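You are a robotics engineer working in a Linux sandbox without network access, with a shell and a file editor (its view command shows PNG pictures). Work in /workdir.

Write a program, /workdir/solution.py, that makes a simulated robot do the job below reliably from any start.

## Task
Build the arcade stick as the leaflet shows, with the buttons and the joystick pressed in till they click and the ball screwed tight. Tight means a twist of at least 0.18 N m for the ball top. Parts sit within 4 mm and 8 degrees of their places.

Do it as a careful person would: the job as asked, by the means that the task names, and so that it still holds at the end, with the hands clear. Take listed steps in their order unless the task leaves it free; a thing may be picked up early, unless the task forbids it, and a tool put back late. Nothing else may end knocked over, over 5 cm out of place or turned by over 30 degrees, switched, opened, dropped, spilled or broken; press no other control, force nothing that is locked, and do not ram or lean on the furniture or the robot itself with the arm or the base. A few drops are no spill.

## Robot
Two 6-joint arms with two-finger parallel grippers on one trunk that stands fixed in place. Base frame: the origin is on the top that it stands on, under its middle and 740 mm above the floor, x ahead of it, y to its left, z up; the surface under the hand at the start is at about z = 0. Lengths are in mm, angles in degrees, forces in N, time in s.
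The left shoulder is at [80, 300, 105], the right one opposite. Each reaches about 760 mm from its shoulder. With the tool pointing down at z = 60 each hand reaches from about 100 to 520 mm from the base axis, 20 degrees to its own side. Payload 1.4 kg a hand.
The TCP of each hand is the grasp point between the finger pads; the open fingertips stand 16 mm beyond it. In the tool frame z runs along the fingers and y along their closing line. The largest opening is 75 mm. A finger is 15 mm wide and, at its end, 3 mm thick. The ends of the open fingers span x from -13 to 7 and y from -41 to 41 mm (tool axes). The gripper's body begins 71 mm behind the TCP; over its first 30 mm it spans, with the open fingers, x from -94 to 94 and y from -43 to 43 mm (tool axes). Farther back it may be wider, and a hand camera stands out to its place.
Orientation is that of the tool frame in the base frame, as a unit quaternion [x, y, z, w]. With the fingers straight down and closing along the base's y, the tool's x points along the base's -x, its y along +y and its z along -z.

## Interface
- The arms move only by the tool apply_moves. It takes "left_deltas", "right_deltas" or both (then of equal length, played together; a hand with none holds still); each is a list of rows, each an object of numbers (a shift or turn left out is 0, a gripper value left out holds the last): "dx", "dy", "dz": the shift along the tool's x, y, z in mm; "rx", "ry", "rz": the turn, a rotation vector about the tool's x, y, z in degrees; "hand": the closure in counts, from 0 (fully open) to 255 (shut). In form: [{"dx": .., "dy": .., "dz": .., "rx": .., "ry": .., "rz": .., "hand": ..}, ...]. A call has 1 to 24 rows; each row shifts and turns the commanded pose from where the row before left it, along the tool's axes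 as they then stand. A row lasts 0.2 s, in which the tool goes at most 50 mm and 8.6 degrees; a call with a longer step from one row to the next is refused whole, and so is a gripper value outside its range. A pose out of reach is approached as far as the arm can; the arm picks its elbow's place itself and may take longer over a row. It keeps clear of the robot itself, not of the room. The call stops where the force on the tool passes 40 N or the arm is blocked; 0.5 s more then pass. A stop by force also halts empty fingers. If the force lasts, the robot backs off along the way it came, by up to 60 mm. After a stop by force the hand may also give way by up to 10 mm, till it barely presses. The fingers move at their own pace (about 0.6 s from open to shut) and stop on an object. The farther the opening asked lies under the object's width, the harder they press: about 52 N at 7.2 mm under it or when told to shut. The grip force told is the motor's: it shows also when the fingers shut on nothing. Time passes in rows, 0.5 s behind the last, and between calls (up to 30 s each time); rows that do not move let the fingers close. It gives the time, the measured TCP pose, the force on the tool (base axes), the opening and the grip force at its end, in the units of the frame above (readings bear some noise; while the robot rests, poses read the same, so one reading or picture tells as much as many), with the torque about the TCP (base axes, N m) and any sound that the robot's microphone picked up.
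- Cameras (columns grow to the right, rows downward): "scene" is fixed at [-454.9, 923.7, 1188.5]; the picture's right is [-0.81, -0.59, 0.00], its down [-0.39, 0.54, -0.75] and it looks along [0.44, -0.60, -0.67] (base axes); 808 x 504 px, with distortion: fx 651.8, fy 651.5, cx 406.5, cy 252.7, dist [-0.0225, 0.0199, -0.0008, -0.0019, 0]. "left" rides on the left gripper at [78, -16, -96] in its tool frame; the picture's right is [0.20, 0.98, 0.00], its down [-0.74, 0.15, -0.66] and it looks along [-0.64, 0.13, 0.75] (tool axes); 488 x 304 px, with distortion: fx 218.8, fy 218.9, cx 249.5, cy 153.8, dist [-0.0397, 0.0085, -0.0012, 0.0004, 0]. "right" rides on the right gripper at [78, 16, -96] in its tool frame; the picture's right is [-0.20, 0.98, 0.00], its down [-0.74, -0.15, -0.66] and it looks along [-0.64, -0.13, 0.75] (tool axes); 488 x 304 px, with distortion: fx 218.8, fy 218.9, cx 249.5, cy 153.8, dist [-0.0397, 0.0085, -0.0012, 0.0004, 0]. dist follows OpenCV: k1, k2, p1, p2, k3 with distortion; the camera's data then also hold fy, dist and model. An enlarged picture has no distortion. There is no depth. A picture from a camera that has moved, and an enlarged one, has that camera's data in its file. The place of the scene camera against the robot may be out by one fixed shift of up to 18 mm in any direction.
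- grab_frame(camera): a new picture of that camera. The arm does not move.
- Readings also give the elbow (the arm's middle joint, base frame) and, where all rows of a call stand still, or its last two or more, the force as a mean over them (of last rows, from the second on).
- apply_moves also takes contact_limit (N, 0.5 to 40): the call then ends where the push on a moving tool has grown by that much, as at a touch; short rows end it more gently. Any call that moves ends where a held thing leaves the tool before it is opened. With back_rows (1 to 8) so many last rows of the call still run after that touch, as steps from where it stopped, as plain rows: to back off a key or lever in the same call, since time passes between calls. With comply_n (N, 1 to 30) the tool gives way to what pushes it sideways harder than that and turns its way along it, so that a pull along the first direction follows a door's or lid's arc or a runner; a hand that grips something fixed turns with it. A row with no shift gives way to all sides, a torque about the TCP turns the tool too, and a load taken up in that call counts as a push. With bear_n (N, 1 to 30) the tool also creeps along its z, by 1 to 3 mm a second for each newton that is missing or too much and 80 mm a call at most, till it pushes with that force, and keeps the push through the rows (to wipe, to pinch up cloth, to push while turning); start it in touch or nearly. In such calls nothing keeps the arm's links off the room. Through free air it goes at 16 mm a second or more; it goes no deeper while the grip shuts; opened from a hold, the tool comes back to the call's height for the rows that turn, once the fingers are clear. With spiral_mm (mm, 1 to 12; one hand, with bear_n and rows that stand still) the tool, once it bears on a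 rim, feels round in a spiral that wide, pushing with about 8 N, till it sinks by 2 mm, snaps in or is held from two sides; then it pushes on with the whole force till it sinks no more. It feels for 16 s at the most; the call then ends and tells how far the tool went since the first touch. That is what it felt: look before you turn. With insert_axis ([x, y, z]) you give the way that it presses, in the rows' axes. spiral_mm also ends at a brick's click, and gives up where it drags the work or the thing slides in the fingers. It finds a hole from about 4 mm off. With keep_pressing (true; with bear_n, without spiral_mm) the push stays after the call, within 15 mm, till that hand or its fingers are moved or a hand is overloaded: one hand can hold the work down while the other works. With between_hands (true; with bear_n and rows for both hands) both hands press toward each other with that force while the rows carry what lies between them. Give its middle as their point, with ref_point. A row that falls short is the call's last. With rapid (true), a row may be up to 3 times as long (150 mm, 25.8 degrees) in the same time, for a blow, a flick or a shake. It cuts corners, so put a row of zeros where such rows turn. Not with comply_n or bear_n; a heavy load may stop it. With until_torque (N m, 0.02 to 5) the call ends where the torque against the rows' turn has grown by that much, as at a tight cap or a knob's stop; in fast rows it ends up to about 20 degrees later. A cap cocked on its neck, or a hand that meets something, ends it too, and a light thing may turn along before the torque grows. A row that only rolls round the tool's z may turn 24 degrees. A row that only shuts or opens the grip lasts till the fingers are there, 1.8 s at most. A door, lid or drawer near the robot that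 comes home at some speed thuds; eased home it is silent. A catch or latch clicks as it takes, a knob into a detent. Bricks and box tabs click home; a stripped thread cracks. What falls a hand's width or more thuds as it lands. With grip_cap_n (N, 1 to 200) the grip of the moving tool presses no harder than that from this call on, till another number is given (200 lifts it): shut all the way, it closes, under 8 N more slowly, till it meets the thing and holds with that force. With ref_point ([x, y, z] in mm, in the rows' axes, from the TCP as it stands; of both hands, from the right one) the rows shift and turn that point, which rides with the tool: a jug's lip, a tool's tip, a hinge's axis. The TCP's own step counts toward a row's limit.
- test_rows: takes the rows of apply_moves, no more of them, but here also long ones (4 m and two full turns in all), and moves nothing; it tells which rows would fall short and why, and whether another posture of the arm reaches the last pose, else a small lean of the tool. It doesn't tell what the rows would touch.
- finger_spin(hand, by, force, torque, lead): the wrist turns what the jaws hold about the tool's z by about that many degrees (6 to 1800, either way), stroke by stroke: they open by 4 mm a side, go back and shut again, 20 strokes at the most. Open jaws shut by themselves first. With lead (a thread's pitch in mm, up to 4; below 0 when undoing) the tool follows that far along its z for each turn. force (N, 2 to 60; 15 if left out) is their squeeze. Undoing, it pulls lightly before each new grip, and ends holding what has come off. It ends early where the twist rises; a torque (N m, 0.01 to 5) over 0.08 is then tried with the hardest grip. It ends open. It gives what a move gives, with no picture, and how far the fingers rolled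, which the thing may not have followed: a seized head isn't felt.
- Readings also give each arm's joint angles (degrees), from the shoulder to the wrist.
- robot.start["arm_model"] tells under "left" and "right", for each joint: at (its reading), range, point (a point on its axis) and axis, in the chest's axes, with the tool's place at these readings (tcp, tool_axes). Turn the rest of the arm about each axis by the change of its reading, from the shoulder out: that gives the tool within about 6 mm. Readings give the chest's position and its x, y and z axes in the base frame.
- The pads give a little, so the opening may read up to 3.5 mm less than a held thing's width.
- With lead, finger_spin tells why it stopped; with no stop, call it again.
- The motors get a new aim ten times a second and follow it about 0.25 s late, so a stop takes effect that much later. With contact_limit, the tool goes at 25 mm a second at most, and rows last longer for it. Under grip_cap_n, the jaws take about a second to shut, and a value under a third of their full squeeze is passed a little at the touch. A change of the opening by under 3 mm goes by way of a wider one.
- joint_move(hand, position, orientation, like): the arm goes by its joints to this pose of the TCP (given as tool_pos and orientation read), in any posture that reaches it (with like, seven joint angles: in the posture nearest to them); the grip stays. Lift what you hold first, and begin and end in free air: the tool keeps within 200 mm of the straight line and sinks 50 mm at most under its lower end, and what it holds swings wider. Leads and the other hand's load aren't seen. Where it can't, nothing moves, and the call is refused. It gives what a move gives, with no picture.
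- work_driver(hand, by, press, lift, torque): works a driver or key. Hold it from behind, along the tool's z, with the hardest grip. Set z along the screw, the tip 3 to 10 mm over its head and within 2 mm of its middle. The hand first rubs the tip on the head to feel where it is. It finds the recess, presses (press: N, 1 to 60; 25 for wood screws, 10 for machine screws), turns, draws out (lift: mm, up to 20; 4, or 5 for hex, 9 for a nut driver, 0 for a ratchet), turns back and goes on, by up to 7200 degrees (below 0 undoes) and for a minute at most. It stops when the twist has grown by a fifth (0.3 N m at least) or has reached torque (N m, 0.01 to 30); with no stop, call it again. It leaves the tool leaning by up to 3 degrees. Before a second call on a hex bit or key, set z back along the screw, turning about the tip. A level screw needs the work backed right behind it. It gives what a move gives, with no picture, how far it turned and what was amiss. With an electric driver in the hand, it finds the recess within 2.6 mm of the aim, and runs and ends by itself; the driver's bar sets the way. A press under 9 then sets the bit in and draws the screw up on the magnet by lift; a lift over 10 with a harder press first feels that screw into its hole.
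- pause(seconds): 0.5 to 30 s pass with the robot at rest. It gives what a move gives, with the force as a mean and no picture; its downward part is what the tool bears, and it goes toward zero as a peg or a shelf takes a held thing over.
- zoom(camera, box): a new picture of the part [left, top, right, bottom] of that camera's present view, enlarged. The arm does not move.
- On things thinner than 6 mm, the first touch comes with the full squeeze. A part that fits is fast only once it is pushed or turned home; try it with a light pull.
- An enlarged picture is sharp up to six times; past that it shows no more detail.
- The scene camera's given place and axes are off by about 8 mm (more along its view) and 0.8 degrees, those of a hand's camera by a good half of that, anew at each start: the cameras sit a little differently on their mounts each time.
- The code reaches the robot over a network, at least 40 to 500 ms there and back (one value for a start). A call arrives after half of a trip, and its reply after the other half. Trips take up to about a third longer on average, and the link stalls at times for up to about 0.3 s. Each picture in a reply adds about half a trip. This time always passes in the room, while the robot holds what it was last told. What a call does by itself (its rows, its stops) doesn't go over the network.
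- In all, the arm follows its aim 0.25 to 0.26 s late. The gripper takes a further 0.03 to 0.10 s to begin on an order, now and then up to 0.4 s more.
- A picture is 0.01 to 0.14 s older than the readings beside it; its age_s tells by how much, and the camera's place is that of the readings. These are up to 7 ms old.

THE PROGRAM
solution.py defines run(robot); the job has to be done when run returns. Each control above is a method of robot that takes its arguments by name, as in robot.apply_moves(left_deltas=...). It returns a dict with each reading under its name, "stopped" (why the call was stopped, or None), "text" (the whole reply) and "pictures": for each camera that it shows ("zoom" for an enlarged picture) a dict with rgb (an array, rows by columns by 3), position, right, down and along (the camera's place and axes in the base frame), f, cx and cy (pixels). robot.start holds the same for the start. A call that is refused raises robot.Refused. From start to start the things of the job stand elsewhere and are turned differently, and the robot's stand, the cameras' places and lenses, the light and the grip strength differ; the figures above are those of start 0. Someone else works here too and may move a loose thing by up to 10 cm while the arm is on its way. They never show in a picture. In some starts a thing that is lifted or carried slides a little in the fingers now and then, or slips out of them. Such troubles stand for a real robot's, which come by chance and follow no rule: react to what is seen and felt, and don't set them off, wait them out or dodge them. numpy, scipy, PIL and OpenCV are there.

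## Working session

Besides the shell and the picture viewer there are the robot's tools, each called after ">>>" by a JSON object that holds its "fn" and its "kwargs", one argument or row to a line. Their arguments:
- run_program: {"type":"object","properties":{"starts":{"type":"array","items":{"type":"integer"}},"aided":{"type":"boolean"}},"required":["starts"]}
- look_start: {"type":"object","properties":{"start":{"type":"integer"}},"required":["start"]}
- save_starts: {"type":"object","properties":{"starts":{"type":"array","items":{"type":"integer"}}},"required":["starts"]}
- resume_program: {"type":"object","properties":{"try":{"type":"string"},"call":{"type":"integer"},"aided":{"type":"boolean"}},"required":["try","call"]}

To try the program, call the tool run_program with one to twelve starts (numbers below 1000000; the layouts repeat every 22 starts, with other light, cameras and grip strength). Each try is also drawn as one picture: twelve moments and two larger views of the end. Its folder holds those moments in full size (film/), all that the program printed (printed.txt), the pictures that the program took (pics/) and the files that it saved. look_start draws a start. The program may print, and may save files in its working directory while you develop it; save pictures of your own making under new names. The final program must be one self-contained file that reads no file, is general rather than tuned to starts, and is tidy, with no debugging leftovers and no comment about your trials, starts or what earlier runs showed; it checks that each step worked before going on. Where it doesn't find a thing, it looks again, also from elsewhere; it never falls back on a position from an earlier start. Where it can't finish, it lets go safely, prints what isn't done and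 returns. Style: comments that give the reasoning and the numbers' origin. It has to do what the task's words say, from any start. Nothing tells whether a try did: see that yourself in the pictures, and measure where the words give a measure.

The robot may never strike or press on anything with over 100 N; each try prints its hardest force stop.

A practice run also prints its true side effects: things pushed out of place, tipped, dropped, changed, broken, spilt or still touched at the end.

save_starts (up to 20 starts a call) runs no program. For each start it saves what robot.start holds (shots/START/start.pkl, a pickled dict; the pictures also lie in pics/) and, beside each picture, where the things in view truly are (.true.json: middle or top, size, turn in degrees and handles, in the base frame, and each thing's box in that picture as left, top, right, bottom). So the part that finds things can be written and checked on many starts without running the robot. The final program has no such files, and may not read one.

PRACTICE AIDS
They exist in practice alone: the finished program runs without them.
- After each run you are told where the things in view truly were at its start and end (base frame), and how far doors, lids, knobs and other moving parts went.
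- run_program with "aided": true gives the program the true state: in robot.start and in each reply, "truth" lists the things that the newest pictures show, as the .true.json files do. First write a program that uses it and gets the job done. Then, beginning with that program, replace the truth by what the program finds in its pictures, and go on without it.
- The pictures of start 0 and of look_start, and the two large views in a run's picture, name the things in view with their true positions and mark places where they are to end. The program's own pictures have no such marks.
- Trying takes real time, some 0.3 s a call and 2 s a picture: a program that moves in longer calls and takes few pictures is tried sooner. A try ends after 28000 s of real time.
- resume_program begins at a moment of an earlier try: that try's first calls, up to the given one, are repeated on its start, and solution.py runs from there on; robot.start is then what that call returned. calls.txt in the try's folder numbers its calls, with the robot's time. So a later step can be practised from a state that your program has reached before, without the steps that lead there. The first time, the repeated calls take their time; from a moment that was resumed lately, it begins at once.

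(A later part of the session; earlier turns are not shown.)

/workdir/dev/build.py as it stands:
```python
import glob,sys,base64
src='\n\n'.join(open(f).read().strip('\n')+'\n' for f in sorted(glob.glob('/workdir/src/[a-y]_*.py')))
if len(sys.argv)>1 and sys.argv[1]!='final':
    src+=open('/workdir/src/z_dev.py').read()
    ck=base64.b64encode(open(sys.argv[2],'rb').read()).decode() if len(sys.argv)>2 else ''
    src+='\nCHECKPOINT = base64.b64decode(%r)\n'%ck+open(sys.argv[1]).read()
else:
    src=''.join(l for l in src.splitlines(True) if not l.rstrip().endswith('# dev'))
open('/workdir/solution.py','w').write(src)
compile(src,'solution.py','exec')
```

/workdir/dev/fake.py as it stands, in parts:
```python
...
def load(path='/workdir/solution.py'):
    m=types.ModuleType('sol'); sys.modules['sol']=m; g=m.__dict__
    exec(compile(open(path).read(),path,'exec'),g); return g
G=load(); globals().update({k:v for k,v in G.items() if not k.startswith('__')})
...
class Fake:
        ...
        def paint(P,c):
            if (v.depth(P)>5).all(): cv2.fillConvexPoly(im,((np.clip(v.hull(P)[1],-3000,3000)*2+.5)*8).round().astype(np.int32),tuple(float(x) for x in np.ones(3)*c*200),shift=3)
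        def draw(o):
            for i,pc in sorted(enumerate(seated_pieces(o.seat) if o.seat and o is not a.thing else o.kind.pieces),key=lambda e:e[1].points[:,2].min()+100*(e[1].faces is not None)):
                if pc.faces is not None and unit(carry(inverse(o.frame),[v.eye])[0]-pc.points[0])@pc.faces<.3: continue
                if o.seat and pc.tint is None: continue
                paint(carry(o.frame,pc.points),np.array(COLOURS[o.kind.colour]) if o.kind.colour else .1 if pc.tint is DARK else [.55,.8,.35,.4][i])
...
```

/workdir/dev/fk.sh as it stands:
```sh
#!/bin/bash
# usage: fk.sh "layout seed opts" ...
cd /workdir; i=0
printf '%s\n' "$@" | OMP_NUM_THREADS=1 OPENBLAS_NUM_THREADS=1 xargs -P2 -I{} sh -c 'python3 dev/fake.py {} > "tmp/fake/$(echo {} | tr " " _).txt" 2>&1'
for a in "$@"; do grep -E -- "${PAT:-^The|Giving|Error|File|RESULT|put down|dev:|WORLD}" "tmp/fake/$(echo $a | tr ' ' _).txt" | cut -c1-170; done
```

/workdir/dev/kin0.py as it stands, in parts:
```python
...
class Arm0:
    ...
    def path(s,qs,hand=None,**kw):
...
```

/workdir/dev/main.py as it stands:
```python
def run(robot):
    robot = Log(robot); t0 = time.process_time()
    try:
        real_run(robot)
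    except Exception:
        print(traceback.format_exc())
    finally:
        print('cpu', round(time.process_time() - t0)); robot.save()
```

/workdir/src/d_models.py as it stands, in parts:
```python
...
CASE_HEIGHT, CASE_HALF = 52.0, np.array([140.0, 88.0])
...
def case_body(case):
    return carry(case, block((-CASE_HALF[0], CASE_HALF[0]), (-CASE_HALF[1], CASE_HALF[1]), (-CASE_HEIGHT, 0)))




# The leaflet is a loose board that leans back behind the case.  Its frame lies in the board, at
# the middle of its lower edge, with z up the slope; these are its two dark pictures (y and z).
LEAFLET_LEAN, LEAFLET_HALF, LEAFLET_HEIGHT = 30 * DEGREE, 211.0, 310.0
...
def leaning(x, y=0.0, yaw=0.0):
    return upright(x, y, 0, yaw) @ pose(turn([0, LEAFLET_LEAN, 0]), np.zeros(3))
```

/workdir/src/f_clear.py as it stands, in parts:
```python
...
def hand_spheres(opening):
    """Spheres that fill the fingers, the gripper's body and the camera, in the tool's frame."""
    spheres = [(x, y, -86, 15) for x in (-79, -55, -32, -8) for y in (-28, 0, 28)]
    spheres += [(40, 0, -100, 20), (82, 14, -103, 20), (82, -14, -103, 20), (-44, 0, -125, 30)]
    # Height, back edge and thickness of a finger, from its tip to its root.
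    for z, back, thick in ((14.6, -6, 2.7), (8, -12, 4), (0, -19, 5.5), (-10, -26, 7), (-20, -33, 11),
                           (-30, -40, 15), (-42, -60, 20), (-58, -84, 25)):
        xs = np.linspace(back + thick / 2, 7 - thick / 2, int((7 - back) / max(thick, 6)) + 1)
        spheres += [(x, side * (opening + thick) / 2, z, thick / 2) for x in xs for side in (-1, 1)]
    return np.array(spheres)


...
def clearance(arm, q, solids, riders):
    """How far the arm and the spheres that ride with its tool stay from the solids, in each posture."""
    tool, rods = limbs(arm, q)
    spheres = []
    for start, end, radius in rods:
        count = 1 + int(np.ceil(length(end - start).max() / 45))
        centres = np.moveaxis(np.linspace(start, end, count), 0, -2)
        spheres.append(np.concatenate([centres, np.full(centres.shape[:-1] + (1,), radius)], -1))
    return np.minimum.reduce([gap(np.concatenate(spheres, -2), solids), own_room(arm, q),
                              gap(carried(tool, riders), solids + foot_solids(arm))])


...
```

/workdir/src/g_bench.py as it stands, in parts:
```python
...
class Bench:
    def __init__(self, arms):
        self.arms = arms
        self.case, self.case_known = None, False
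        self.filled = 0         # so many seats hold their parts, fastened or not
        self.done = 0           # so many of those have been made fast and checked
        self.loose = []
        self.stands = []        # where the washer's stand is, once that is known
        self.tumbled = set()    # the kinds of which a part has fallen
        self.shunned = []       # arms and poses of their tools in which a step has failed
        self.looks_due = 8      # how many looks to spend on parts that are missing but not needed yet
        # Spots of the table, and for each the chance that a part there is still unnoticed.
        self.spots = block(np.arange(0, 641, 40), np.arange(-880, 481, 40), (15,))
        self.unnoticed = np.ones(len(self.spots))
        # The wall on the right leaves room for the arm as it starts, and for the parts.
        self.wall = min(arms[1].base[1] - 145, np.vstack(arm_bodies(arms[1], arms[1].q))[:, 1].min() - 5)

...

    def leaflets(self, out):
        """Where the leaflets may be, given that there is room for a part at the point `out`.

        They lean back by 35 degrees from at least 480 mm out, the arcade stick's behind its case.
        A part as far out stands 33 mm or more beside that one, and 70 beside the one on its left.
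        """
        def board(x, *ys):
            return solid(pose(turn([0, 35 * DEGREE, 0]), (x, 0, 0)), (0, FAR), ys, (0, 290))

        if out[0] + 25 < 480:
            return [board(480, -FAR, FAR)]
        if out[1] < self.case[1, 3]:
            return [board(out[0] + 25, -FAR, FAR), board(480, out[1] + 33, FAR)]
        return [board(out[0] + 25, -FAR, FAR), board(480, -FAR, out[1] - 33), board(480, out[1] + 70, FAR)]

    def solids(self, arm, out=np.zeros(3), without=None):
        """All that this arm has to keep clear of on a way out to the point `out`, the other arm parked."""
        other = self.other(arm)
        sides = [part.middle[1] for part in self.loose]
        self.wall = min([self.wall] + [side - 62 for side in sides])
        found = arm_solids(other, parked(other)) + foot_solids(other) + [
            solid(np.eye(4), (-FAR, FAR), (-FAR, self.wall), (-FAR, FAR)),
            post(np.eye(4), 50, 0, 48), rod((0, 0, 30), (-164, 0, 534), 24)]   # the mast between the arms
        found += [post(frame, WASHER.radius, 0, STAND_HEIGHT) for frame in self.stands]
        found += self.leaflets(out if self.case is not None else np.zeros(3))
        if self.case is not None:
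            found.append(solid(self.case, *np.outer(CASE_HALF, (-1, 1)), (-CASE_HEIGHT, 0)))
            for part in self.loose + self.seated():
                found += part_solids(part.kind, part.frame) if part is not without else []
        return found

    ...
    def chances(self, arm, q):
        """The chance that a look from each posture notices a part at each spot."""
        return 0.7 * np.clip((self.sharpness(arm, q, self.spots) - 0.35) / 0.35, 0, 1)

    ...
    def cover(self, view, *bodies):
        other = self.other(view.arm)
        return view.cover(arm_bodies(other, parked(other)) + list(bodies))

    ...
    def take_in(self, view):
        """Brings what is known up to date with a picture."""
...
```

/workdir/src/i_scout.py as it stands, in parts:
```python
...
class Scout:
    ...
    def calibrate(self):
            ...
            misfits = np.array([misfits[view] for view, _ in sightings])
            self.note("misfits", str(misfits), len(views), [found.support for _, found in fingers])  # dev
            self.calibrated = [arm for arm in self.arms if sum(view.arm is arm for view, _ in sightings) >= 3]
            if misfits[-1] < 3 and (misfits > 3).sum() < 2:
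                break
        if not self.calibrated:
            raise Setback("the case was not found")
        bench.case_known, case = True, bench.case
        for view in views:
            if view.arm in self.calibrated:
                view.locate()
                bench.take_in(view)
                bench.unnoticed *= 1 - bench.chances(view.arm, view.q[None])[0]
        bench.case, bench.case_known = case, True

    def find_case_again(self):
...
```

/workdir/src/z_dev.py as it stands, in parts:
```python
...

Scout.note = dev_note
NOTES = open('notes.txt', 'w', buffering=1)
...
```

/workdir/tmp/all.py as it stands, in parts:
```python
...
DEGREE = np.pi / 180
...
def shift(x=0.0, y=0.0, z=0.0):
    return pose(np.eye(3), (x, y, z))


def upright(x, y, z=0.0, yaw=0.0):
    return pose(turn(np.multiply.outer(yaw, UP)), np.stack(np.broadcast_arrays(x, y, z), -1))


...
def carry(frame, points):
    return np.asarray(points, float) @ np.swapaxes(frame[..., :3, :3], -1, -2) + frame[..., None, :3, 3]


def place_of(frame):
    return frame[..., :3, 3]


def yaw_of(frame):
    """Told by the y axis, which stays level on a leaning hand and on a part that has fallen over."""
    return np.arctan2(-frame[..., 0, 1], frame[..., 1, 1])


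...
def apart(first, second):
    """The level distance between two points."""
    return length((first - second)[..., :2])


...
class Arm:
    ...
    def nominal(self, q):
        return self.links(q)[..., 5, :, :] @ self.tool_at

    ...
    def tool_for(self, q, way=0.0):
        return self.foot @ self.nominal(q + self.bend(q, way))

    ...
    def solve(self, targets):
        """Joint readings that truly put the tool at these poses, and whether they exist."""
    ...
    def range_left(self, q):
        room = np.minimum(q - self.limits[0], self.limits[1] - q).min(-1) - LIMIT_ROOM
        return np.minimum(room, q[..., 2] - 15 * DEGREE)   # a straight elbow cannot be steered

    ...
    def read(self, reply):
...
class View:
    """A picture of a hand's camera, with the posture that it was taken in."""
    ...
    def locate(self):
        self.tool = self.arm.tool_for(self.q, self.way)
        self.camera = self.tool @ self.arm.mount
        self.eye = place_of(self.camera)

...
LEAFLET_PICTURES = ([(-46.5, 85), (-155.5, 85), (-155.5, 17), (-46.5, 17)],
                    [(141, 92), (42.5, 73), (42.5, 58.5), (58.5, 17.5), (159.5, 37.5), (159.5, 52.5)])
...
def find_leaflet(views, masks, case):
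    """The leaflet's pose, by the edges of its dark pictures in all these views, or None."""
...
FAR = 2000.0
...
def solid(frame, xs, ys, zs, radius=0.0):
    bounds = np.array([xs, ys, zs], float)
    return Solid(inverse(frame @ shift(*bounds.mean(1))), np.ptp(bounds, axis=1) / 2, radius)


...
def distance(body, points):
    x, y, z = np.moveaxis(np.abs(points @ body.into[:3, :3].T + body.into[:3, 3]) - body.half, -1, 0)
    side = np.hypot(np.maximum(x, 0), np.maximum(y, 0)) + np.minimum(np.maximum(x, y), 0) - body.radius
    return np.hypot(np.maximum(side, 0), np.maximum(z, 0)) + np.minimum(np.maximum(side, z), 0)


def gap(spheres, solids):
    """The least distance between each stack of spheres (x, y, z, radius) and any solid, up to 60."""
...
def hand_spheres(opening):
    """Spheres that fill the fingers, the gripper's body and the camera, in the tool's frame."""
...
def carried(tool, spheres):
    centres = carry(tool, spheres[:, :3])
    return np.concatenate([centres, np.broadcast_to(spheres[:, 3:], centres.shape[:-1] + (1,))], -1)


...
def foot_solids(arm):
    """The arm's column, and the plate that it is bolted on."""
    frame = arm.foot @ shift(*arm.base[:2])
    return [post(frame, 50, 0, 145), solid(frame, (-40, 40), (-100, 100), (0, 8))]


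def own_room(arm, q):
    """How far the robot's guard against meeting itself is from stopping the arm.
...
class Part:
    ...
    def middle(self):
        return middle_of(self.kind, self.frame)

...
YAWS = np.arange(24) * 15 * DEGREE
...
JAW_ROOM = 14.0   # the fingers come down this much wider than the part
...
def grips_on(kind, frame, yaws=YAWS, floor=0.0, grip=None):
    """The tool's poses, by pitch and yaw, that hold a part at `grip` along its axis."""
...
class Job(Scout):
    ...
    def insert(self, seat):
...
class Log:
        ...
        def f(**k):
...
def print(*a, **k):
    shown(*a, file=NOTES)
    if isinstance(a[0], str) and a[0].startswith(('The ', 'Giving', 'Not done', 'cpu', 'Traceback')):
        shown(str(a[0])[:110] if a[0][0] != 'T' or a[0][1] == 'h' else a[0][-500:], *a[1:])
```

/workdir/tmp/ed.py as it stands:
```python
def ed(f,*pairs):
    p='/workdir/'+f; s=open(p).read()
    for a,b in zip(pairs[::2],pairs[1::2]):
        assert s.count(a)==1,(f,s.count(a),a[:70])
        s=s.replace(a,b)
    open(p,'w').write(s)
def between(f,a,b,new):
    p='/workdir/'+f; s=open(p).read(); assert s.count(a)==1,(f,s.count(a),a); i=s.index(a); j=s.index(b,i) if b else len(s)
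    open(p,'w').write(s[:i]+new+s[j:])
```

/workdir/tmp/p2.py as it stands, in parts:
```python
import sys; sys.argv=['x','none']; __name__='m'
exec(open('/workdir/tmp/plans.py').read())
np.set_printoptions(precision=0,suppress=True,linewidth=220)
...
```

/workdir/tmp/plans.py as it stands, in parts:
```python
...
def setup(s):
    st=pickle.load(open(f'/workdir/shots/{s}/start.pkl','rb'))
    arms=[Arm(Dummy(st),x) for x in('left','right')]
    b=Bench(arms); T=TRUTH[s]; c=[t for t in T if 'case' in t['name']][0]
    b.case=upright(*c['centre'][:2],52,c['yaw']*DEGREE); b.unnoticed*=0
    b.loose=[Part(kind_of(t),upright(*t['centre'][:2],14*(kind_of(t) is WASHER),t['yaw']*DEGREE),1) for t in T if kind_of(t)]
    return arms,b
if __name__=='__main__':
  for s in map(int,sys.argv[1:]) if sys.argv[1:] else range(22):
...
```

View /workdir/tmp/a.png

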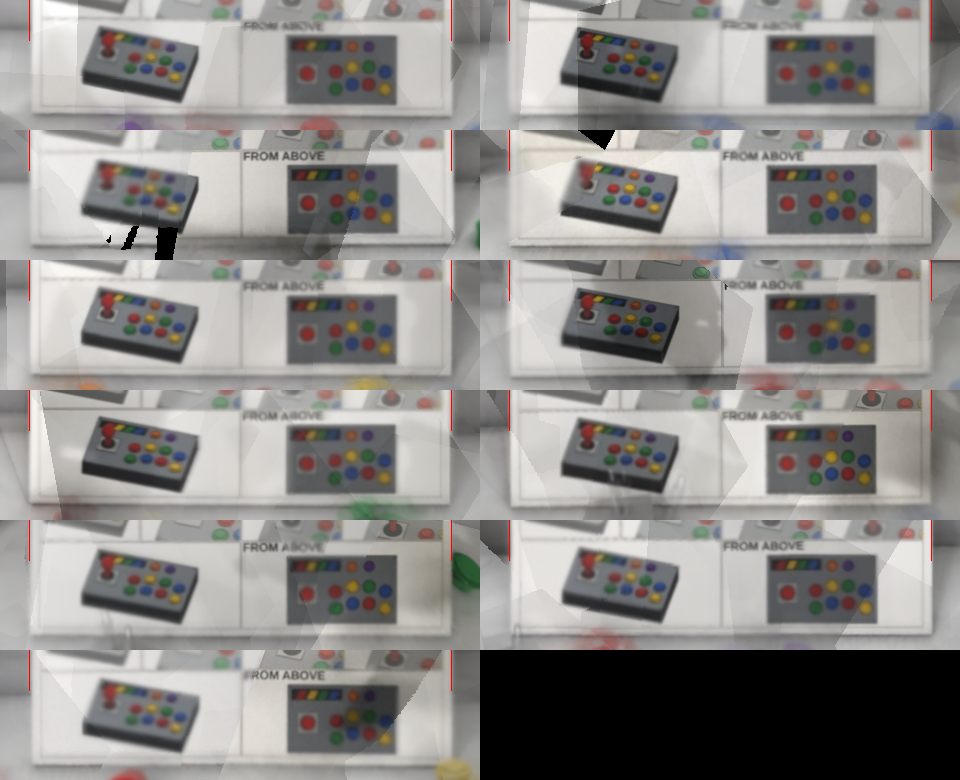

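```bash
cd /workdir; cat > tmp/e.py <<'EOF'
exec(open('/workdir/tmp/ed.py').read())
ed('src/d_models.py','(-CASE_HEIGHT, 0)))\n\n\n\n\n# The leaflet','(-CASE_HEIGHT, 0)))\n\n\n# The leaflet')
between('src/g_bench.py','    def leaflets(self, out):','    def solids(self','''    def leaflets(self, out):
        """Where the leaflets are or may be, given that there is room for a part at the point `out`.

        They stand at least 480 mm out.  Only this job's leaflet is measured; a part as far out
        stands 70 mm or more beside those of other jobs, which are on the left.
        """
        def board(frame, *ys):
            return solid(frame, (0, FAR), ys, (0, LEAFLET_HEIGHT))

        if self.leaflet is None:
            return [board(leaning(max(480, out[0] + 25)), -FAR, FAR)]
        left = max(self.leaflet[1, 3] + LEAFLET_HALF, out[1] + 70 if out[0] + 25 > 480 else -FAR)
        return [board(self.leaflet @ shift(x=-3), -LEAFLET_HALF - 2, LEAFLET_HALF + 2),
                board(leaning(max(540, out[0] + 25)), -FAR, FAR), board(leaning(480), left, FAR)]

''')
ed('src/g_bench.py','''        self.case, self.case_known = None, False
''','''        self.case, self.case_known = None, False
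        self.leaflet = None
''')
ed('src/i_scout.py','''        for view in views:
            if view.arm in self.calibrated:
                view.locate()
                bench.take_in(view)
                bench.unnoticed *= 1 - bench.chances(view.arm, view.q[None])[0]
        bench.case, bench.case_known = case, True
''','''        views = [view for view in views if view.arm in self.calibrated]
        for view in views:
            view.locate()
            bench.take_in(view)
            bench.unnoticed *= 1 - bench.chances(view.arm, view.q[None])[0]
        bench.case, bench.case_known = case, True
        bench.leaflet = find_leaflet(views, [bench.cover(view, case_body(case)) for view in views], case)
''')
ed('tmp/plans.py','''    return arms,b
''','''    L={1:(525.5,-47),2:(519.5,17),3:(522.5,-76),4:(531.5,-39),5:(519.5,-23),6:(533,-233),7:(527,-39),8:(528.5,-227),9:(515,-241),10:(519.5,28),11:(533,-169)}
    b.leaflet=leaning(*L.get(s,(522,b.case[1,3])))
    return arms,b
''')
EOF
python3 tmp/e.py; (OMP_NUM_THREADS=1 python3 tmp/plans.py 0 1 2 3 4 5 6 7 8 9 10 > tmp/p0.txt 2>&1 & OMP_NUM_THREADS=1 python3 tmp/plans.py 11 12 13 14 15 16 17 18 19 20 21 > tmp/p1.txt 2>&1; wait); cat tmp/p0.txt tmp/p1.txt; cat tmp/p2.py
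```

```text
0 - r4/0 r4/0 r3/0 r3/0 r3/0 r3/0 r3/0 r3/0 r4/0 l1/0 l2/0 l1/6 l1/6 4s
1 r3/0 l9/18 r4/0 r3/0 r3/0 r3/0 r3/0 r3/0 r6/10 r3/0 l1/6 l2/0 l2/6 l1/0 6s
2 l4/0 r4/0 r4/0 r3/0 r3/0 r4/0 r3/0 l8/18 r3/0 r3/0 l2/12 l2/0 l1/6 l1/6 4s
3 l8/19 l5/10 r3/0 r3/0 r3/0 r3/0 r7/0 r3/0 r8/19 l3/0 r5/19 r4/10 r4/18 r3/18 6s
4 l7/10 l4/0 r3/0 r3/0 r3/0 r3/0 r3/0 r5/10 r3/0 r8/18 l1/0 l2/0 r3/10 - 6s
5 l6/10 l8/19 r3/0 r3/0 r3/0 r3/0 r3/0 r3/0 r3/0 r4/0 l1/0 l2/0 r3/12 l1/6 4s
6 r3/0 r4/0 r3/0 r3/0 r3/0 r3/0 r6/10 NONE[ 162. -300.] r3/0 r3/0 r0/0 r2/0 l*11/42 l5/26 8s
7 l5/10 - r3/0 r3/0 r3/0 r3/0 r4/0 r3/0 r3/0 l6/10 l1/0 l2/0 l3/12 l1/6 4s
8 r4/0 r3/0 r3/0 r3/0 r5/10 r3/0 r*10/26 r3/0 r*9/26 r3/0 r1/0 r2/0 r1/6 r1/0 7s
9 r3/0 r3/0 r3/0 r3/0 r3/0 r3/0 r16/28 r3/0 r3/0 r5/10 r1/0 r2/0 r1/6 r0/0 6s
10 r3/0 r6/10 r3/0 r3/0 r3/0 r3/0 r5/0 r3/0 r3/0 r5/0 l1/6 l2/0 r3/12 l1/6 4s
11 r7/10 r3/0 r3/0 r3/0 r3/0 r3/0 r5/0 r3/0 r4/0 r3/0 r1/6 r3/0 r5/19 l7/34 4s
12 l4/0 l3/0 r3/0 r3/0 r4/0 r3/0 - r3/0 r6/10 - l1/0 l2/0 l2/12 l2/12 3s
13 r4/0 r5/0 r4/0 r3/0 r3/0 r3/0 r8/19 r4/0 r6/10 r3/0 r1/0 r3/0 r1/6 r1/6 6s
14 l6/12 r3/0 r3/0 r3/0 r3/0 r3/0 r3/0 r3/0 r3/0 r3/0 l1/0 - l1/0 l0/0 4s
15 l6/10 r4/0 r3/0 r3/0 r3/0 r3/0 r3/0 r4/0 r3/0 r3/0 l1/0 l3/0 l1/6 l1/6 4s
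16 - l*9/12 r4/0 r3/0 r3/0 r3/0 r3/0 r4/0 r7/18 r3/0 l1/6 l2/0 l2/6 l1/6 6s
17 r3/0 r3/0 r3/0 r3/0 r3/0 r3/0 r3/0 r3/0 r7/19 r3/0 r1/0 r2/0 r2/6 r1/6 4s
18 r3/0 r4/0 r3/0 r3/0 r7/10 r3/0 r8/19 r*11/42 r3/0 r3/0 r0/0 r2/0 r2/0 r1/0 8s
19 r3/0 l*10/26 r3/0 r3/0 r3/0 r3/0 r3/0 r5/10 r3/0 r4/0 l1/0 - l2/6 l1/6 6s
20 r3/0 r4/0 r3/0 r3/0 r3/0 r3/0 r3/0 NONE[ 579. -357.] r5/0 r5/10 r1/0 r2/0 r2/6 l2/12 6s
21 l3/0 l3/0 r3/0 l4/0 r4/0 r5/10 r3/0 r4/0 r3/0 r6/10 l1/0 l2/0 l2/6 r1/0 4s
import sys; sys.argv=['x','none']; __name__='m'
exec(open('/workdir/tmp/plans.py').read())
np.set_printoptions(precision=0,suppress=True,linewidth=220)
for s,xy in((4,(581,-355)),(8,(557,-538)),(9,(577,-493)),(19,(576,242)),(20,(579,-357)),(6,(162,-300))):
    arms,b=setup(s); part=min(b.loose,key=lambda p:apart(p.middle,np.r_[xy,0])); b.loose=[part]
    for arm in arms:
        tools=grips_on(part.kind,part.frame); q,f=arm.solve(np.array([shift(z=r)@tools for r in(0,25)])); ok=f.all(0)
        if not ok.any(): continue
        H=hand_spheres(part.kind.width+JAW_ROOM)
        for x0 in((480,500,520,540) if s!=6 else (480,)):
            S=b.solids(arm,np.zeros(3),part); S=[x for x in S if x.half[2]!=145]
            side=1 if xy[1]<b.case[1,3] else -1
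            S.append(solid(pose(turn([0,35*DEGREE,0]),(x0,0,0)),(0,FAR),sorted((xy[1]+33*side,FAR*side)),(0,290)))
            room=np.where(ok,clearance(arm,q,S,H).min(0),-99); i=np.unravel_index(room.argmax(),room.shape)
            print(s,arm.side,x0,'room',room.max().round(1),'pitch',PITCHES[i[0]]/DEGREE,'yaw',round(wrap(YAWS[i[1]]+yaw_of(part.frame))/DEGREE),np.degrees(q[0][i]),'own',own_room(arm,q[:,i[0],i[1]]), 'best by pitch',room.max(1))
```

```bash
cd /workdir; cat > tmp/p3.py <<'EOF'
import sys; sys.argv=['x','none']; __name__='m'
exec(open('/workdir/tmp/plans.py').read())
np.set_printoptions(precision=0,suppress=True,linewidth=250)
arms,b=setup(20); print(b.case[:2,3])
arms,b=setup(6); print(b.case[:2,3],yaw_of(b.case)/DEGREE,[a.base for a in arms]); print([(p.kind.name,p.middle[:2].round().tolist()) for p in b.loose])
part=min(b.loose,key=lambda p:apart(p.middle,np.r_[162,-300,0])); b.loose=[part]
PITCHES=np.arange(6,-60,-6)*DEGREE
arm=arms[1]; tools=grips_on(part.kind,upright(*place_of(part.frame))); q,f=arm.solve(np.array([shift(z=r)@tools for r in(0,25)])); ok=f.all(0)
H=hand_spheres(part.kind.width+JAW_ROOM); S=b.solids(arm,np.zeros(3),part)
print(YAWS/DEGREE)
for name,val in (('own',own_room(arm,q).min(0)+7),('things',gap(carried(arm.tool_for(q),H),S+foot_solids(arm)).min(0)),('range',arm.range_left(q).min(0)/DEGREE)):
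    print(name)
    for p,row,k in zip(PITCHES,val,ok): print('%4.0f'%(p/DEGREE),' '.join('%4.0f'%v if o or name=='range' else '   .' for v,o in zip(row,k)))
EOF
python3 tmp/p3.py
```

```text
[ 337. -145.]
[ 311. -255.] -96.0 [array([ 60., 300.,  64.]), array([  60., -300.,   64.])]
[('dust washer', [275.0, -17.0]), ('shaft sleeve', [121.0, -227.0]), ('joystick', [137.0, -86.0]), ('ball top', [501.0, 61.0]), ('red button', [481.0, -287.0]), ('yellow button', [171.0, -440.0]), ('green button', [356.0, -532.0]), ('blue button', [162.0, -300.0]), ('green button', [316.0, -601.0]), ('blue button', [456.0, -467.0]), ('red button', [456.0, -395.0]), ('yellow button', [151.0, -570.0]), ('orange button', [455.0, -175.0]), ('purple button', [360.0, 56.0])]
[  0.  15.  30.  45.  60.  75.  90. 105. 120. 135. 150. 165. 180. 195. 210. 225. 240. 255. 270. 285. 300. 315. 330. 345.]
own
   6  -39  -48  -29   -6  -13  -17  -15  -21  -30    .    .    .    .    .    .    .  -30  -21  -15  -17  -13   -5    3  -15
   0  -32  -40  -28   -8   -8  -14  -15  -21  -32  -42    .    .    .    .    .  -42  -32  -21  -15  -14   -8    1    9  -13
  -6  -24  -31  -25  -10   -3  -11  -14  -19  -32  -45    .    .    .    .    .  -45  -32  -19  -14  -11   -3    8   10   -8
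 -12  -16  -23  -20  -10    3   -7  -13  -17  -31  -46  -60    .    .    .  -60  -46  -31  -16  -13   -7    3   14   12   -4
 -18   -9  -15  -15   -9    2   -4  -12  -15  -29  -46  -60    .    .    .  -60  -45  -29  -15  -12   -4    8   20   14    2
 -24   -2   -7   -9   -6   -0    0  -10  -16  -28  -46  -61    .    .    .  -61  -46  -28  -16  -10    0   13   25   17    7
 -30    5   -1   -3   -3   -0    4   -8  -17  -29  -45  -62    .    .    .  -61  -45  -29  -17   -8    4   18   26   20   12
 -36   10    5    2    0    0    2   -6  -17  -34  -51  -60    .    .    .  -60  -51  -34  -17   -6    8   20   26   23   16
 -42   15   10    6    4    1   -0   -3  -16  -37  -55  -65  -82    .  -82  -65  -55  -37  -16   -3   12   20   27   25   20
 -48   18   14   10    7    3   -1   -4  -16  -38  -57  -72  -84    .  -83  -72  -57  -38  -16    1   15   20   27   27   22
 -54    .    .   12    9    5   -0   -7  -17  -39  -59  -74  -84    .  -84  -74  -59  -39  -17    4   15   21   28   28    .
things
   6  -41  -41  -33   -8    9    5    3    0  -10    .    .    .    .    .    .    .  -10    0    3    5    9   -8  -33  -41
   0  -31  -31  -31  -11    9    7    3   -0  -10  -27    .    .    .    .    .  -27  -10   -0    3    7    6  -11  -31  -31
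  -6  -24  -24  -24  -12    5   10    4    0  -10  -26    .    .    .    .    .  -26  -10    0    4    6    3  -12  -24  -24
 -12  -17  -17  -17   -9   -1    6    6    0   -9  -25  -47    .    .    .  -47  -25   -9    0    6   -1   -1  -10  -17  -17
 -18   -7  -10   -9   -7   -7    0    8   -0  -10  -26  -48    .    .    .  -48  -26  -10   -0    3   -7   -7   -7   -9  -10
 -24  -14  -14  -14  -14  -12   -7   10   -0  -10  -27  -47    .    .    .  -47  -27  -10    0    0  -11  -14  -14  -14  -14
 -30  -21  -21  -21  -21  -20   -8   13    1  -10  -27  -47    .    .    .  -46  -26  -10    1   -1  -17  -21  -21  -21  -21
 -36  -30  -30  -30  -30  -29   -8   14    2  -10  -26  -46    .    .    .  -46  -26  -10    2   -1  -18  -30  -30  -30  -30
 -42  -36  -36  -36  -36  -29   -8   14    3  -10  -26  -46  -60    .  -60  -46  -26  -10   -2   -6  -20  -35  -36  -36  -36
 -48  -40  -40  -40  -40  -35   -8   14   -6  -10  -26  -46  -57    .  -57  -46  -26  -10   -8  -13  -20  -34  -40  -40  -40
 -54    .    .  -36  -36  -29   -8   13  -10  -16  -27  -46  -60    .  -60  -46  -26  -16  -13  -18  -20  -36  -36  -36    .
range
   6   20   20   20   18   17   15   13   10    8   -8  -26  -45  -64  -45  -25   -7    8   10   13   15   17   18   20   20
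   0   19   19   19   18   17   15   14   11    9    4  -16  -39  -64  -39  -15    4    9   12   14   15   17   18   19   19
  -6   18   17   17   17   16   15   14   12   10    7   -2  -29  -64  -29   -2    7   10   12   14   15   16   17   17   17
 -12   16   16   16   16   15   15   14   13   10    7    4  -12  -64  -11    4    7   10   13   14   15   16   16   16   16
 -18   14   14   14   14   14   14   14   13   11    7    3   -2  -63   -2    3    7   11   13   14   14   14   14   14   14
 -24   12   12   12   13   13   14   14   13   11    7    2   -7  -34   -7    2    8   11   13   14   14   13   13   12   12
 -30    9    9   10   11   12   13   13   13   12    8    2   -7  -34   -7    2    8   12   13   13   13   12   11   10    9
 -36    7    7    8    9   10   12   13   13   12   10    4   -5  -34   -4    4   10   12   13   13   12   10    9    8    7
 -42    4    5    6    7    9   10   12   13   13   11    7    0  -34    0    7   11   13   13   12   10    9    7    6    5
 -48    2    2    3    5    7    9   11   13   14   13    8    4  -34    4    8   13   14   13   11    9    7    5    3    2
 -54   -1   -0    1    3    5    8   10   13   15   14    9    4  -34    2    9   14   15   13   10    7    5    3    1   -0
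```

```bash
cd /workdir; cat >> tmp/p3.py <<'EOF'
for pi,yi in((1,22),(2,21),(2,22),(3,21),(3,22),(4,21)):
    sp=carried(arm.tool_for(q[0,pi,yi]),H); r=[]
    for n,s in enumerate(S+foot_solids(arm)):
        d=distance(s,sp[:,:3])-sp[:,3]
        if d.min()<15: r.append((n-len(S),s.half.round().tolist(),round(d.min()),H[d.argmin()].round().tolist()))
    print(round(PITCHES[pi]/DEGREE),yi*15,r)
EOF
python3 tmp/p3.py | tail -6
```

```text
0 330 [(-1, [140.0, 88.0, 26.0], 8, [-32.0, 31.0, -30.0, 8.0]), (0, [0.0, 0.0, 72.0], -31, [82.0, -14.0, -103.0, 20.0])]
-6 315 [(-1, [140.0, 88.0, 26.0], 2, [-32.0, 31.0, -30.0, 8.0]), (0, [0.0, 0.0, 72.0], -12, [82.0, -14.0, -103.0, 20.0])]
-6 330 [(-1, [140.0, 88.0, 26.0], 3, [-32.0, 31.0, -30.0, 8.0]), (0, [0.0, 0.0, 72.0], -24, [82.0, -14.0, -103.0, 20.0])]
-12 315 [(-1, [140.0, 88.0, 26.0], -2, [-32.0, 31.0, -30.0, 8.0]), (0, [0.0, 0.0, 72.0], -10, [82.0, -14.0, -103.0, 20.0])]
-12 330 [(-1, [140.0, 88.0, 26.0], -1, [-50.0, 34.0, -42.0, 10.0]), (0, [0.0, 0.0, 72.0], -17, [82.0, -14.0, -103.0, 20.0])]
-18 315 [(-1, [140.0, 88.0, 26.0], -7, [-50.0, 34.0, -42.0, 10.0]), (0, [0.0, 0.0, 72.0], -3, [82.0, -14.0, -103.0, 20.0])]
```

```bash
cd /workdir; python3 - <<'EOF'
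import cv2
im=cv2.imread('shots/6/pics/000_scene.png') if __import__('os').path.exists('shots/6/pics/000_scene.png') else None
import glob
print(glob.glob('shots/6/**',recursive=True)[:10])
if im is not None:
    cv2.imwrite('tmp/a.png',cv2.resize(im[60:460,300:660],None,fx=2.5,fy=2.5,interpolation=cv2.INTER_CUBIC))
EOF
```

```text
['shots/6/', 'shots/6/start.pkl', 'shots/6/pics', 'shots/6/pics/000_scene.png', 'shots/6/pics/000_left.json', 'shots/6/pics/000_left.png', 'shots/6/pics/000_scene.json', 'shots/6/pics/000_scene.true.json', 'shots/6/pics/000_right.true.json', 'shots/6/pics/000_right.png']
```

```bash
cd /workdir; cat > tmp/e.py <<'EOF'
exec(open('/workdir/tmp/ed.py').read())
ed('src/f_clear.py','''fill the fingers, the gripper's body and the camera, in the tool's frame."""''','''fill the fingers, the gripper's body and the camera's bracket, in the tool's frame."""''',
'''[(40, 0, -100, 20), (82, 14, -103, 20), (82, -14, -103, 20), (-44, 0, -125, 30)]''','''[(40, 0, -100, 20), (-44, 0, -125, 30)]''',
'''    return np.minimum.reduce([gap(np.concatenate(spheres, -2), solids), own_room(arm, q),''',
'''    riders = np.vstack([riders, [*carry(arm.given_mount, [(0, 0, -10)])[0], 24]])   # the camera
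    return np.minimum.reduce([gap(np.concatenate(spheres, -2), solids), own_room(arm, q),''')
EOF
python3 tmp/e.py; python3 - <<'EOF'
s=open('/workdir/tmp/plans.py').read()
open('/workdir/tmp/plans.py','w').write(s.replace("11:(533,-169)}","11:(533,-169),20:(522,-110)}"))
EOF
python3 tmp/plans.py 6 20 3 18; cat dev/fake.py
```

```text
6 r3/0 r4/0 r3/0 r3/0 r3/0 r3/0 r5/10 r25/10 r3/0 r3/0 r0/0 r2/0 r6/19 l5/26 6s
20 r3/0 r4/0 r3/0 r3/0 r3/0 r3/0 r3/0 r*12/42 r5/0 r5/10 r1/0 r2/0 r2/6 l2/12 6s
3 l8/19 l5/10 r3/0 r3/0 r3/0 r3/0 r7/0 r3/0 r5/10 l3/0 r5/26 r4/10 r4/18 r3/18 4s
18 r3/0 r4/0 r3/0 r3/0 r7/10 r3/0 r8/19 r*11/42 r3/0 r3/0 r0/0 r2/0 r2/0 r1/0 6s
"""A toy world with its own renderer, for catching slips of the pen and trying the recovery paths.
usage: fake.py layout seed [drop=p] [move=p] [slide=p] [tumble=p]"""
import sys,types,pickle,os,time,numpy as np,cv2
def load(path='/workdir/solution.py'):
    m=types.ModuleType('sol'); sys.modules['sol']=m; g=m.__dict__
    exec(compile(open(path).read(),path,'exec'),g); return g
G=load(); globals().update({k:v for k,v in G.items() if not k.startswith('__')})
TRUTH=pickle.load(open('/workdir/tmp/truth.pkl','rb')); NAMED={k.name:k for k in KINDS}
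def kind_of(t): return NAMED.get(t['name'].replace('arcade ','').replace('small ','').replace(' unit',''))
class Thing:
    def __init__(s,kind,frame): s.kind,s.frame,s.seat,s.fast,s.turned=kind,frame,None,False,0.
class Fake:
    class Refused(Exception): pass
    def __init__(s,layout,seed,**p):
        s.p=p; s.rng=r=np.random.default_rng(seed); s.start=pickle.load(open(f'/workdir/shots/{layout}/start.pkl','rb')); s.start.pop('truth',None)
        s.arms={x:Arm(s,x) for x in('left','right')}; s.t=0; s.heard=''
        for a in s.arms.values():
            a.errors=USUAL_ERRORS+r.normal(size=(3,6))*ERROR_SPREAD*0.6; a.mount=a.given_mount@twist(r.normal(size=6)*([3]*3+[.4*DEGREE]*3))
            a.aim=a.q.copy(); a.thing=None; a.want=75; a.cap=200
        T=TRUTH[layout]; c=[t for t in T if 'case' in t['name']][0]; s.case=upright(*c['centre'][:2],52,c['yaw']*DEGREE)
        s.things=[Thing(kind_of(t),upright(*t['centre'][:2],14*(kind_of(t) is WASHER),t['yaw']*DEGREE)) for t in T if kind_of(t)]
    def tool(s,a,q=None): return a.tool_for(a.q if q is None else q,a.way)
    def reply(s,stopped=None,**more):
        r=dict(stopped=stopped,time_s=s.t,text=('heard: '+s.heard if s.heard else '')+(stopped or '') or 'time_s',heard=s.heard or None,**more); s.heard=''
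        for x,a in s.arms.items():
            T=a.nominal(a.q); j=np.zeros(7); j[a.used]=np.degrees(a.q)
            r.update({x+'_tool_pos':place_of(T).round(1),x+'_orientation':Rotation.from_matrix(T[:3,:3]).as_quat().round(3),x+'_joint angles':j.round(1),x+'_opening':a.opening,x+'_force':np.zeros(3),x+'_torque':np.array([0,0,.5 if a.thing and a.thing.kind is BALL and a.thing.fast else .05])})
        return r
    def ik(s,a,T):
        q=a.aim.copy()
        for _ in range(8):
            F,J=a.jacobian(q); q=q+np.linalg.lstsq(J,a.difference(F,T),rcond=None)[0]
        return q
    def free_seat(s,th,F,cap):
        for seat in SEATS:
            if seat.kind is th.kind and apart(place_of(F),carry(s.case,[seat.place])[0])<cap and not any(o.seat is seat for o in s.things if o is not th): return seat
    def depth(s,a,q):
        T=s.tool(a,q); th=a.thing
        if th is None:
            tip=carry(T,[TIP])[0]
            for o in s.things:
                if o.seat and o.kind in BUTTON_KINDS and a.opening<5 and apart(tip,place_of(o.frame))<10:
                    return o.frame[2,3]+30-tip[2]
            return -tip[2]
        F=T@a.held; z=F[2,3]; L=inverse(s.case)@F
        if (np.abs(L[:2,3])>CASE_HALF).any(): return max(-carry(F,np.vstack([p.points for p in th.kind.pieces]))[:,2].min(),-carry(T,[TIP])[0,2])
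        if th.seat is None:
            seat=s.free_seat(th,F,1.8 if th.kind is not WASHER else 2.6)
            near=s.free_seat(th,F,12)
            if seat and L[2,3]-seat.place[2]<seat.entry: th.seat=seat
            else: return (near.place[2]+near.entry if near else 0)-L[2,3]
        up=L[2,3]-th.seat.place[2]
        if up>th.seat.entry+1 and th.turned<.5: th.seat=None; return -1
        return (6-th.turned/(2*np.pi) if th.kind is BALL else 0 if th.fast else 2)-up
    def step(s,a):
        q=np.clip(a.q,a.aim-FRICTION*.95,a.aim+FRICTION*.95); th=a.thing; stop=None
        if th and th.kind is BALL and th.seat:
            if abs(q-a.q)[[0,1,2,3,5]].max()<.3*DEGREE: q[4]=a.q[4]+.2*(q[4]-a.q[4])
            d=-yaw_of(s.tool(a,q)@inverse(s.tool(a)))
            if th.turned+d>12*np.pi: th.fast=True; th.turned=12*np.pi; return 'torque' if d>2*DEGREE and a.cap<100 else None
            th.turned+=d
        lever=a.levers(TIP)[1][1,2]; pen=s.depth(a,q)
        if pen>0 or (th and th.kind is BALL and th.seat and th.turned>.5): q[1]+=pen/lever
        if pen>7:
            for o in s.things:
                if o.seat in SNAP_SEATS and not o.fast and apart(carry(s.tool(a),[TIP])[0],place_of(o.frame))<10: o.fast=True; s.heard+='snap'; o.frame=shift(z=-2)@o.frame
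        a.way=np.clip(a.way+(q-a.q)/(0.2*DEGREE),-1,1); moved=length(place_of(s.tool(a,q))-place_of(s.tool(a))); a.q=q
        if th:
            if not th.seat and moved>15:
                if s.rng.random()<s.p.get('slide',0)/15:
                    P=shift(*carry(a.held,[th.kind.grip*UP])[0]); a.held=P@twist(np.array([s.rng.normal()*1.5,0,s.rng.uniform(0,4),0,s.rng.normal()*.1,0]))@inverse(P)@a.held; print('WORLD: slide')
                if s.rng.random()<s.p.get('drop',0)/15:
                    th.frame=s.tool(a)@a.held; a.thing=None; a.opening=0.; s.fall(th,25); s.heard+='thud'; return 'the held thing left the tool'
            th.frame=s.tool(a)@a.held
        elif moved>15 and s.rng.random()<s.p.get('move',0)/30:
            free=[o for o in s.things if not o.seat]
            if s.rng.random()<.3:
                new=shift(*s.rng.uniform(-20,20,2))@s.case@upright(0,0,0,s.rng.normal()*.1); print('WORLD: case moved')
                for o in s.things:
                    if o.seat: o.frame=new@inverse(s.case)@o.frame
                s.case=new
            elif free:
                o=min(free,key=lambda o:length(place_of(o.frame)-place_of(s.tool(a))))
                for _ in range(50):
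                    F=shift(*s.rng.uniform(-70,70,2))@o.frame
                    if s.room(o,F): o.frame=F; print('WORLD: moved',o.kind.name,place_of(F)); break
    def room(s,o,F): return all(apart(place_of(F),place_of(x.frame))>52 for x in s.things if x is not o) and (np.abs((inverse(s.case)@F)[:2,3])>CASE_HALF+40).any() and 100<F[0,3]<490
    def fall(s,th,scatter=0):
        F=th.frame
        if th.seat:
            h=6-th.turned/(2*np.pi) if th.kind is BALL else 2*(th.seat in SNAP_SEATS and not th.fast)
            th.frame=upright(*carry(s.case,[th.seat.place])[0]+h*UP,yaw_of(F) if th.kind is not JOYSTICK else yaw_of(s.case)); return
        m=middle_of(th.kind,F); tilt=tilt_of(F); yaw=np.arctan2(F[1,2],F[0,2]) if tilt>.6 else yaw_of(F)
        if scatter:
            for _ in range(200):
                n=m+np.r_[s.rng.normal(size=2)*scatter,0]; L=carry(inverse(s.case),[n])[0]; scatter*=1.03
                if s.room(th,shift(*n)) or ((np.abs(L[:2])<CASE_HALF-20).all() and min(apart(L,np.array(x.place)) for x in SEATS)>45): break
            m=n; yaw=s.rng.uniform(0,6.3); tilt=s.rng.choice([1.5,1.5,3.1]) if s.rng.random()<s.p.get('tumble',0) else 0
        floor=52*(np.abs(carry(inverse(s.case),[m])[0,:2])<CASE_HALF).all()
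        tilt,h=min([(0,th.kind.height/2),*th.kind.fallen],key=lambda e:abs(e[0]-tilt)+(e[0]==0)*(.1 if th.kind is not SLEEVE else .6))
        th.frame=resting(th.kind,[m[0],m[1],floor+h],yaw,tilt); print('WORLD: rests',th.kind.name,middle_of(th.kind,th.frame),round(tilt/DEGREE),round(yaw/DEGREE))
    def grip(s,a):
        if a.thing and a.want>a.thing.kind.width: th=a.thing; a.thing=None; s.fall(th)
        if a.thing: return
        for o in sorted(s.things,key=lambda o:-o.kind.width):
            if a.want<o.kind.width<a.opening+2:
                L=inverse(s.tool(a))@o.frame; c=carry(L,np.linspace(0,o.kind.height,9)[:,None]*UP); c=c[length(c-[0,0,8]).argmin()]
                if abs(c[0])<9 and abs(c[1])<(a.opening-o.kind.width)/2+1 and -8<c[2]<16.5:
                    a.thing=o; a.held=shift(y=-c[1]*(not o.seat))@L; a.opening=o.kind.width-1.5; return
        a.opening=a.want
    def apply_moves(s,left_deltas=None,right_deltas=None,**k):
        a=s.arms['left' if left_deltas else 'right']; a.cap=k.get('grip_cap_n',a.cap); rows=left_deltas or right_deltas; assert len(rows)<=24; s.t+=.8
        for r in rows:
            d=np.array([r['dx'],r['dy'],r['dz'],*np.radians([r['rx'],r['ry'],r['rz']])]); assert length(d[:3])<=50 and length(d[3:])<=8.6*DEGREE
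            a.aim=s.ik(a,a.nominal(a.aim)@twist(d)); s.t+=.2
            if 'hand' in r: a.want=75*(1-r['hand']/255); s.grip(a)
            stop=s.step(a)
            if stop: a.aim=a.q.copy(); return s.reply(stop)
        return s.reply()
    def joint_move(s,hand,position,orientation):
        a=s.arms[hand]; s.t+=1.3
        for a.aim in np.linspace(a.aim,s.ik(a,pose(Rotation.from_quat(orientation).as_matrix(),position)),9)[1:]: s.step(a)
        return s.reply()
    def pause(s,seconds): s.t+=seconds+.5; return s.reply()
    def render(s,side,box=None):
        a=s.arms[side]; p=dict(s.start['pictures'][side],rgb=np.full((304,488,3),128,np.uint8))
        if box:
            k=488/(box[2]-box[0]); p.update(f=p['f']*k,fy=p['f']*k,cx=(p['cx']-box[0])*k,cy=(p['cy']-box[1])*k,dist=np.zeros(5))
        v=View(p,a); im=np.full((608,976,3),190,np.uint8)
        def paint(P,c):
            if (v.depth(P)>5).all(): cv2.fillConvexPoly(im,((np.clip(v.hull(P)[1],-3000,3000)*2+.5)*8).round().astype(np.int32),tuple(float(x) for x in np.ones(3)*c*200),shift=3)
        def draw(o):
            for i,pc in sorted(enumerate(seated_pieces(o.seat) if o.seat and o is not a.thing else o.kind.pieces),key=lambda e:e[1].points[:,2].min()+100*(e[1].faces is not None)):
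                if pc.faces is not None and unit(carry(inverse(o.frame),[v.eye])[0]-pc.points[0])@pc.faces<.3: continue
                if o.seat and pc.tint is None: continue
                paint(carry(o.frame,pc.points),np.array(COLOURS[o.kind.colour]) if o.kind.colour else .1 if pc.tint is DARK else [.55,.8,.35,.4][i])
        order=sorted(s.things,key=lambda o:-length(middle_of(o.kind,o.frame)-v.eye)+(1000*(SEATS.index(o.seat)-9) if o.seat in SEATS[10:] else 0))
        low=[o for o in order if o.frame[2,3]<20 and not o.seat and o is not a.thing]
        for o in low: draw(o)
        paint(case_body(s.case),.5); paint(case_body(s.case)[1::2],.75)
        for i,pc in enumerate(label_pieces()): paint(carry(s.case,pc.points),.12 if not i else np.array(COLOURS[['red','yellow','green','blue'][i-1]]))
        for seat in SNAP_SEATS: paint(carry(s.case,hole_piece(seat).points),.08)
        for o in order:
            if o not in low and o is not a.thing: draw(o)
        if a.thing: draw(a.thing)
        for pc in hand_pieces(a.opening): paint(carry(v.tool,pc.points),.07)
        p['rgb']=np.clip(cv2.resize(im,(488,304),interpolation=cv2.INTER_AREA)+s.rng.normal(size=(304,488,3))*1.5,0,255).astype(np.uint8); s.t+=.4
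        return p
    def grab_frame(s,camera): return s.reply(pictures={camera:s.render(camera)})
    def zoom(s,camera,box): return s.reply(pictures={'zoom':s.render(camera,box)})
if __name__=='__main__':
    os.makedirs('/workdir/tmp/fake',exist_ok=True); os.chdir('/workdir/tmp/fake'); G['checkpoint']=lambda *a:None
    w=Fake(int(sys.argv[1]),int(sys.argv[2]),**{a.split('=')[0]:float(a.split('=')[1]) for a in sys.argv[3:]})
    G['run'](w)
    print('RESULT',sys.argv[1:],'t',round(w.t),[o.kind.name for o in w.things if not(o.fast or o.seat in(WASHER_SEAT,SLEEVE_SEAT))])
```

```bash
cd /workdir; python3 - <<'EOF'
exec(open('/workdir/tmp/ed.py').read())
ed('dev/fake.py',"G=load(); globals()","G=load(); G['print']=print; globals()",
"        v=View(p,a); im=","        C=a.nominal(a.q)@a.given_mount; p.update(position=C[:3,3],right=C[:3,0],down=C[:3,1],along=C[:3,2])\n        v=View(p,a); im=",
"        for o in low: draw(o)\n","        for pic in LEAFLET_PICTURES: paint(carry(s.leaflet,np.insert(np.array(pic,float),0,0,1)),.3)\n        for o in low: draw(o)\n",
"        s.things=[Thing","        s.leaflet=leaning(525,{6:-233,8:-227,9:-241,20:-110}.get(layout,s.case[1,3]))\n        s.things=[Thing")
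EOF
python3 dev/build.py dev/main.py; time dev/fk.sh "1 1" "6 1"
```

```text
  File "/workdir/solution.py", line 2406, in run
NameError: name 'real_run' is not defined
RESULT ['1', '1'] t 0 ['dust washer', 'shaft sleeve', 'joystick', 'ball top', 'red button', 'yellow button', 'green button', 'blue button', 'green button', 'blue button',
  File "/workdir/solution.py", line 2406, in run
NameError: name 'real_run' is not defined
RESULT ['6', '1'] t 0 ['dust washer', 'shaft sleeve', 'joystick', 'ball top', 'red button', 'yellow button', 'green button', 'blue button', 'green button', 'blue button',
real	0m0.460s
user	0m0.811s
sys	0m0.080s
```

```bash
cd /workdir; sed -i 's/^Scout.note = dev_note$/Scout.note = dev_note\nreal_run = run/' src/z_dev.py; python3 dev/build.py dev/main.py; time dev/fk.sh "1 1" "6 1"
```

```text
dev: leaflet [525.5 -20.3   0.8] 0.38
dev: pinned 4.525171615777897 [0. 0. 0.]
The arcade stick is built.
RESULT ['1', '1'] t 745 []
dev: leaflet [ 528.5 -225.5    0.8] 0.38
The green button: it has not clicked.
The shaft sleeve: the left arm has no free way to [198. -36.  98.].
dev: pinned 4.962644131545114 [0. 0. 0.]
The arcade stick is built.
RESULT ['6', '1'] t 752 []
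real	0m47.443s
user	1m28.875s
sys	0m0.987s
```

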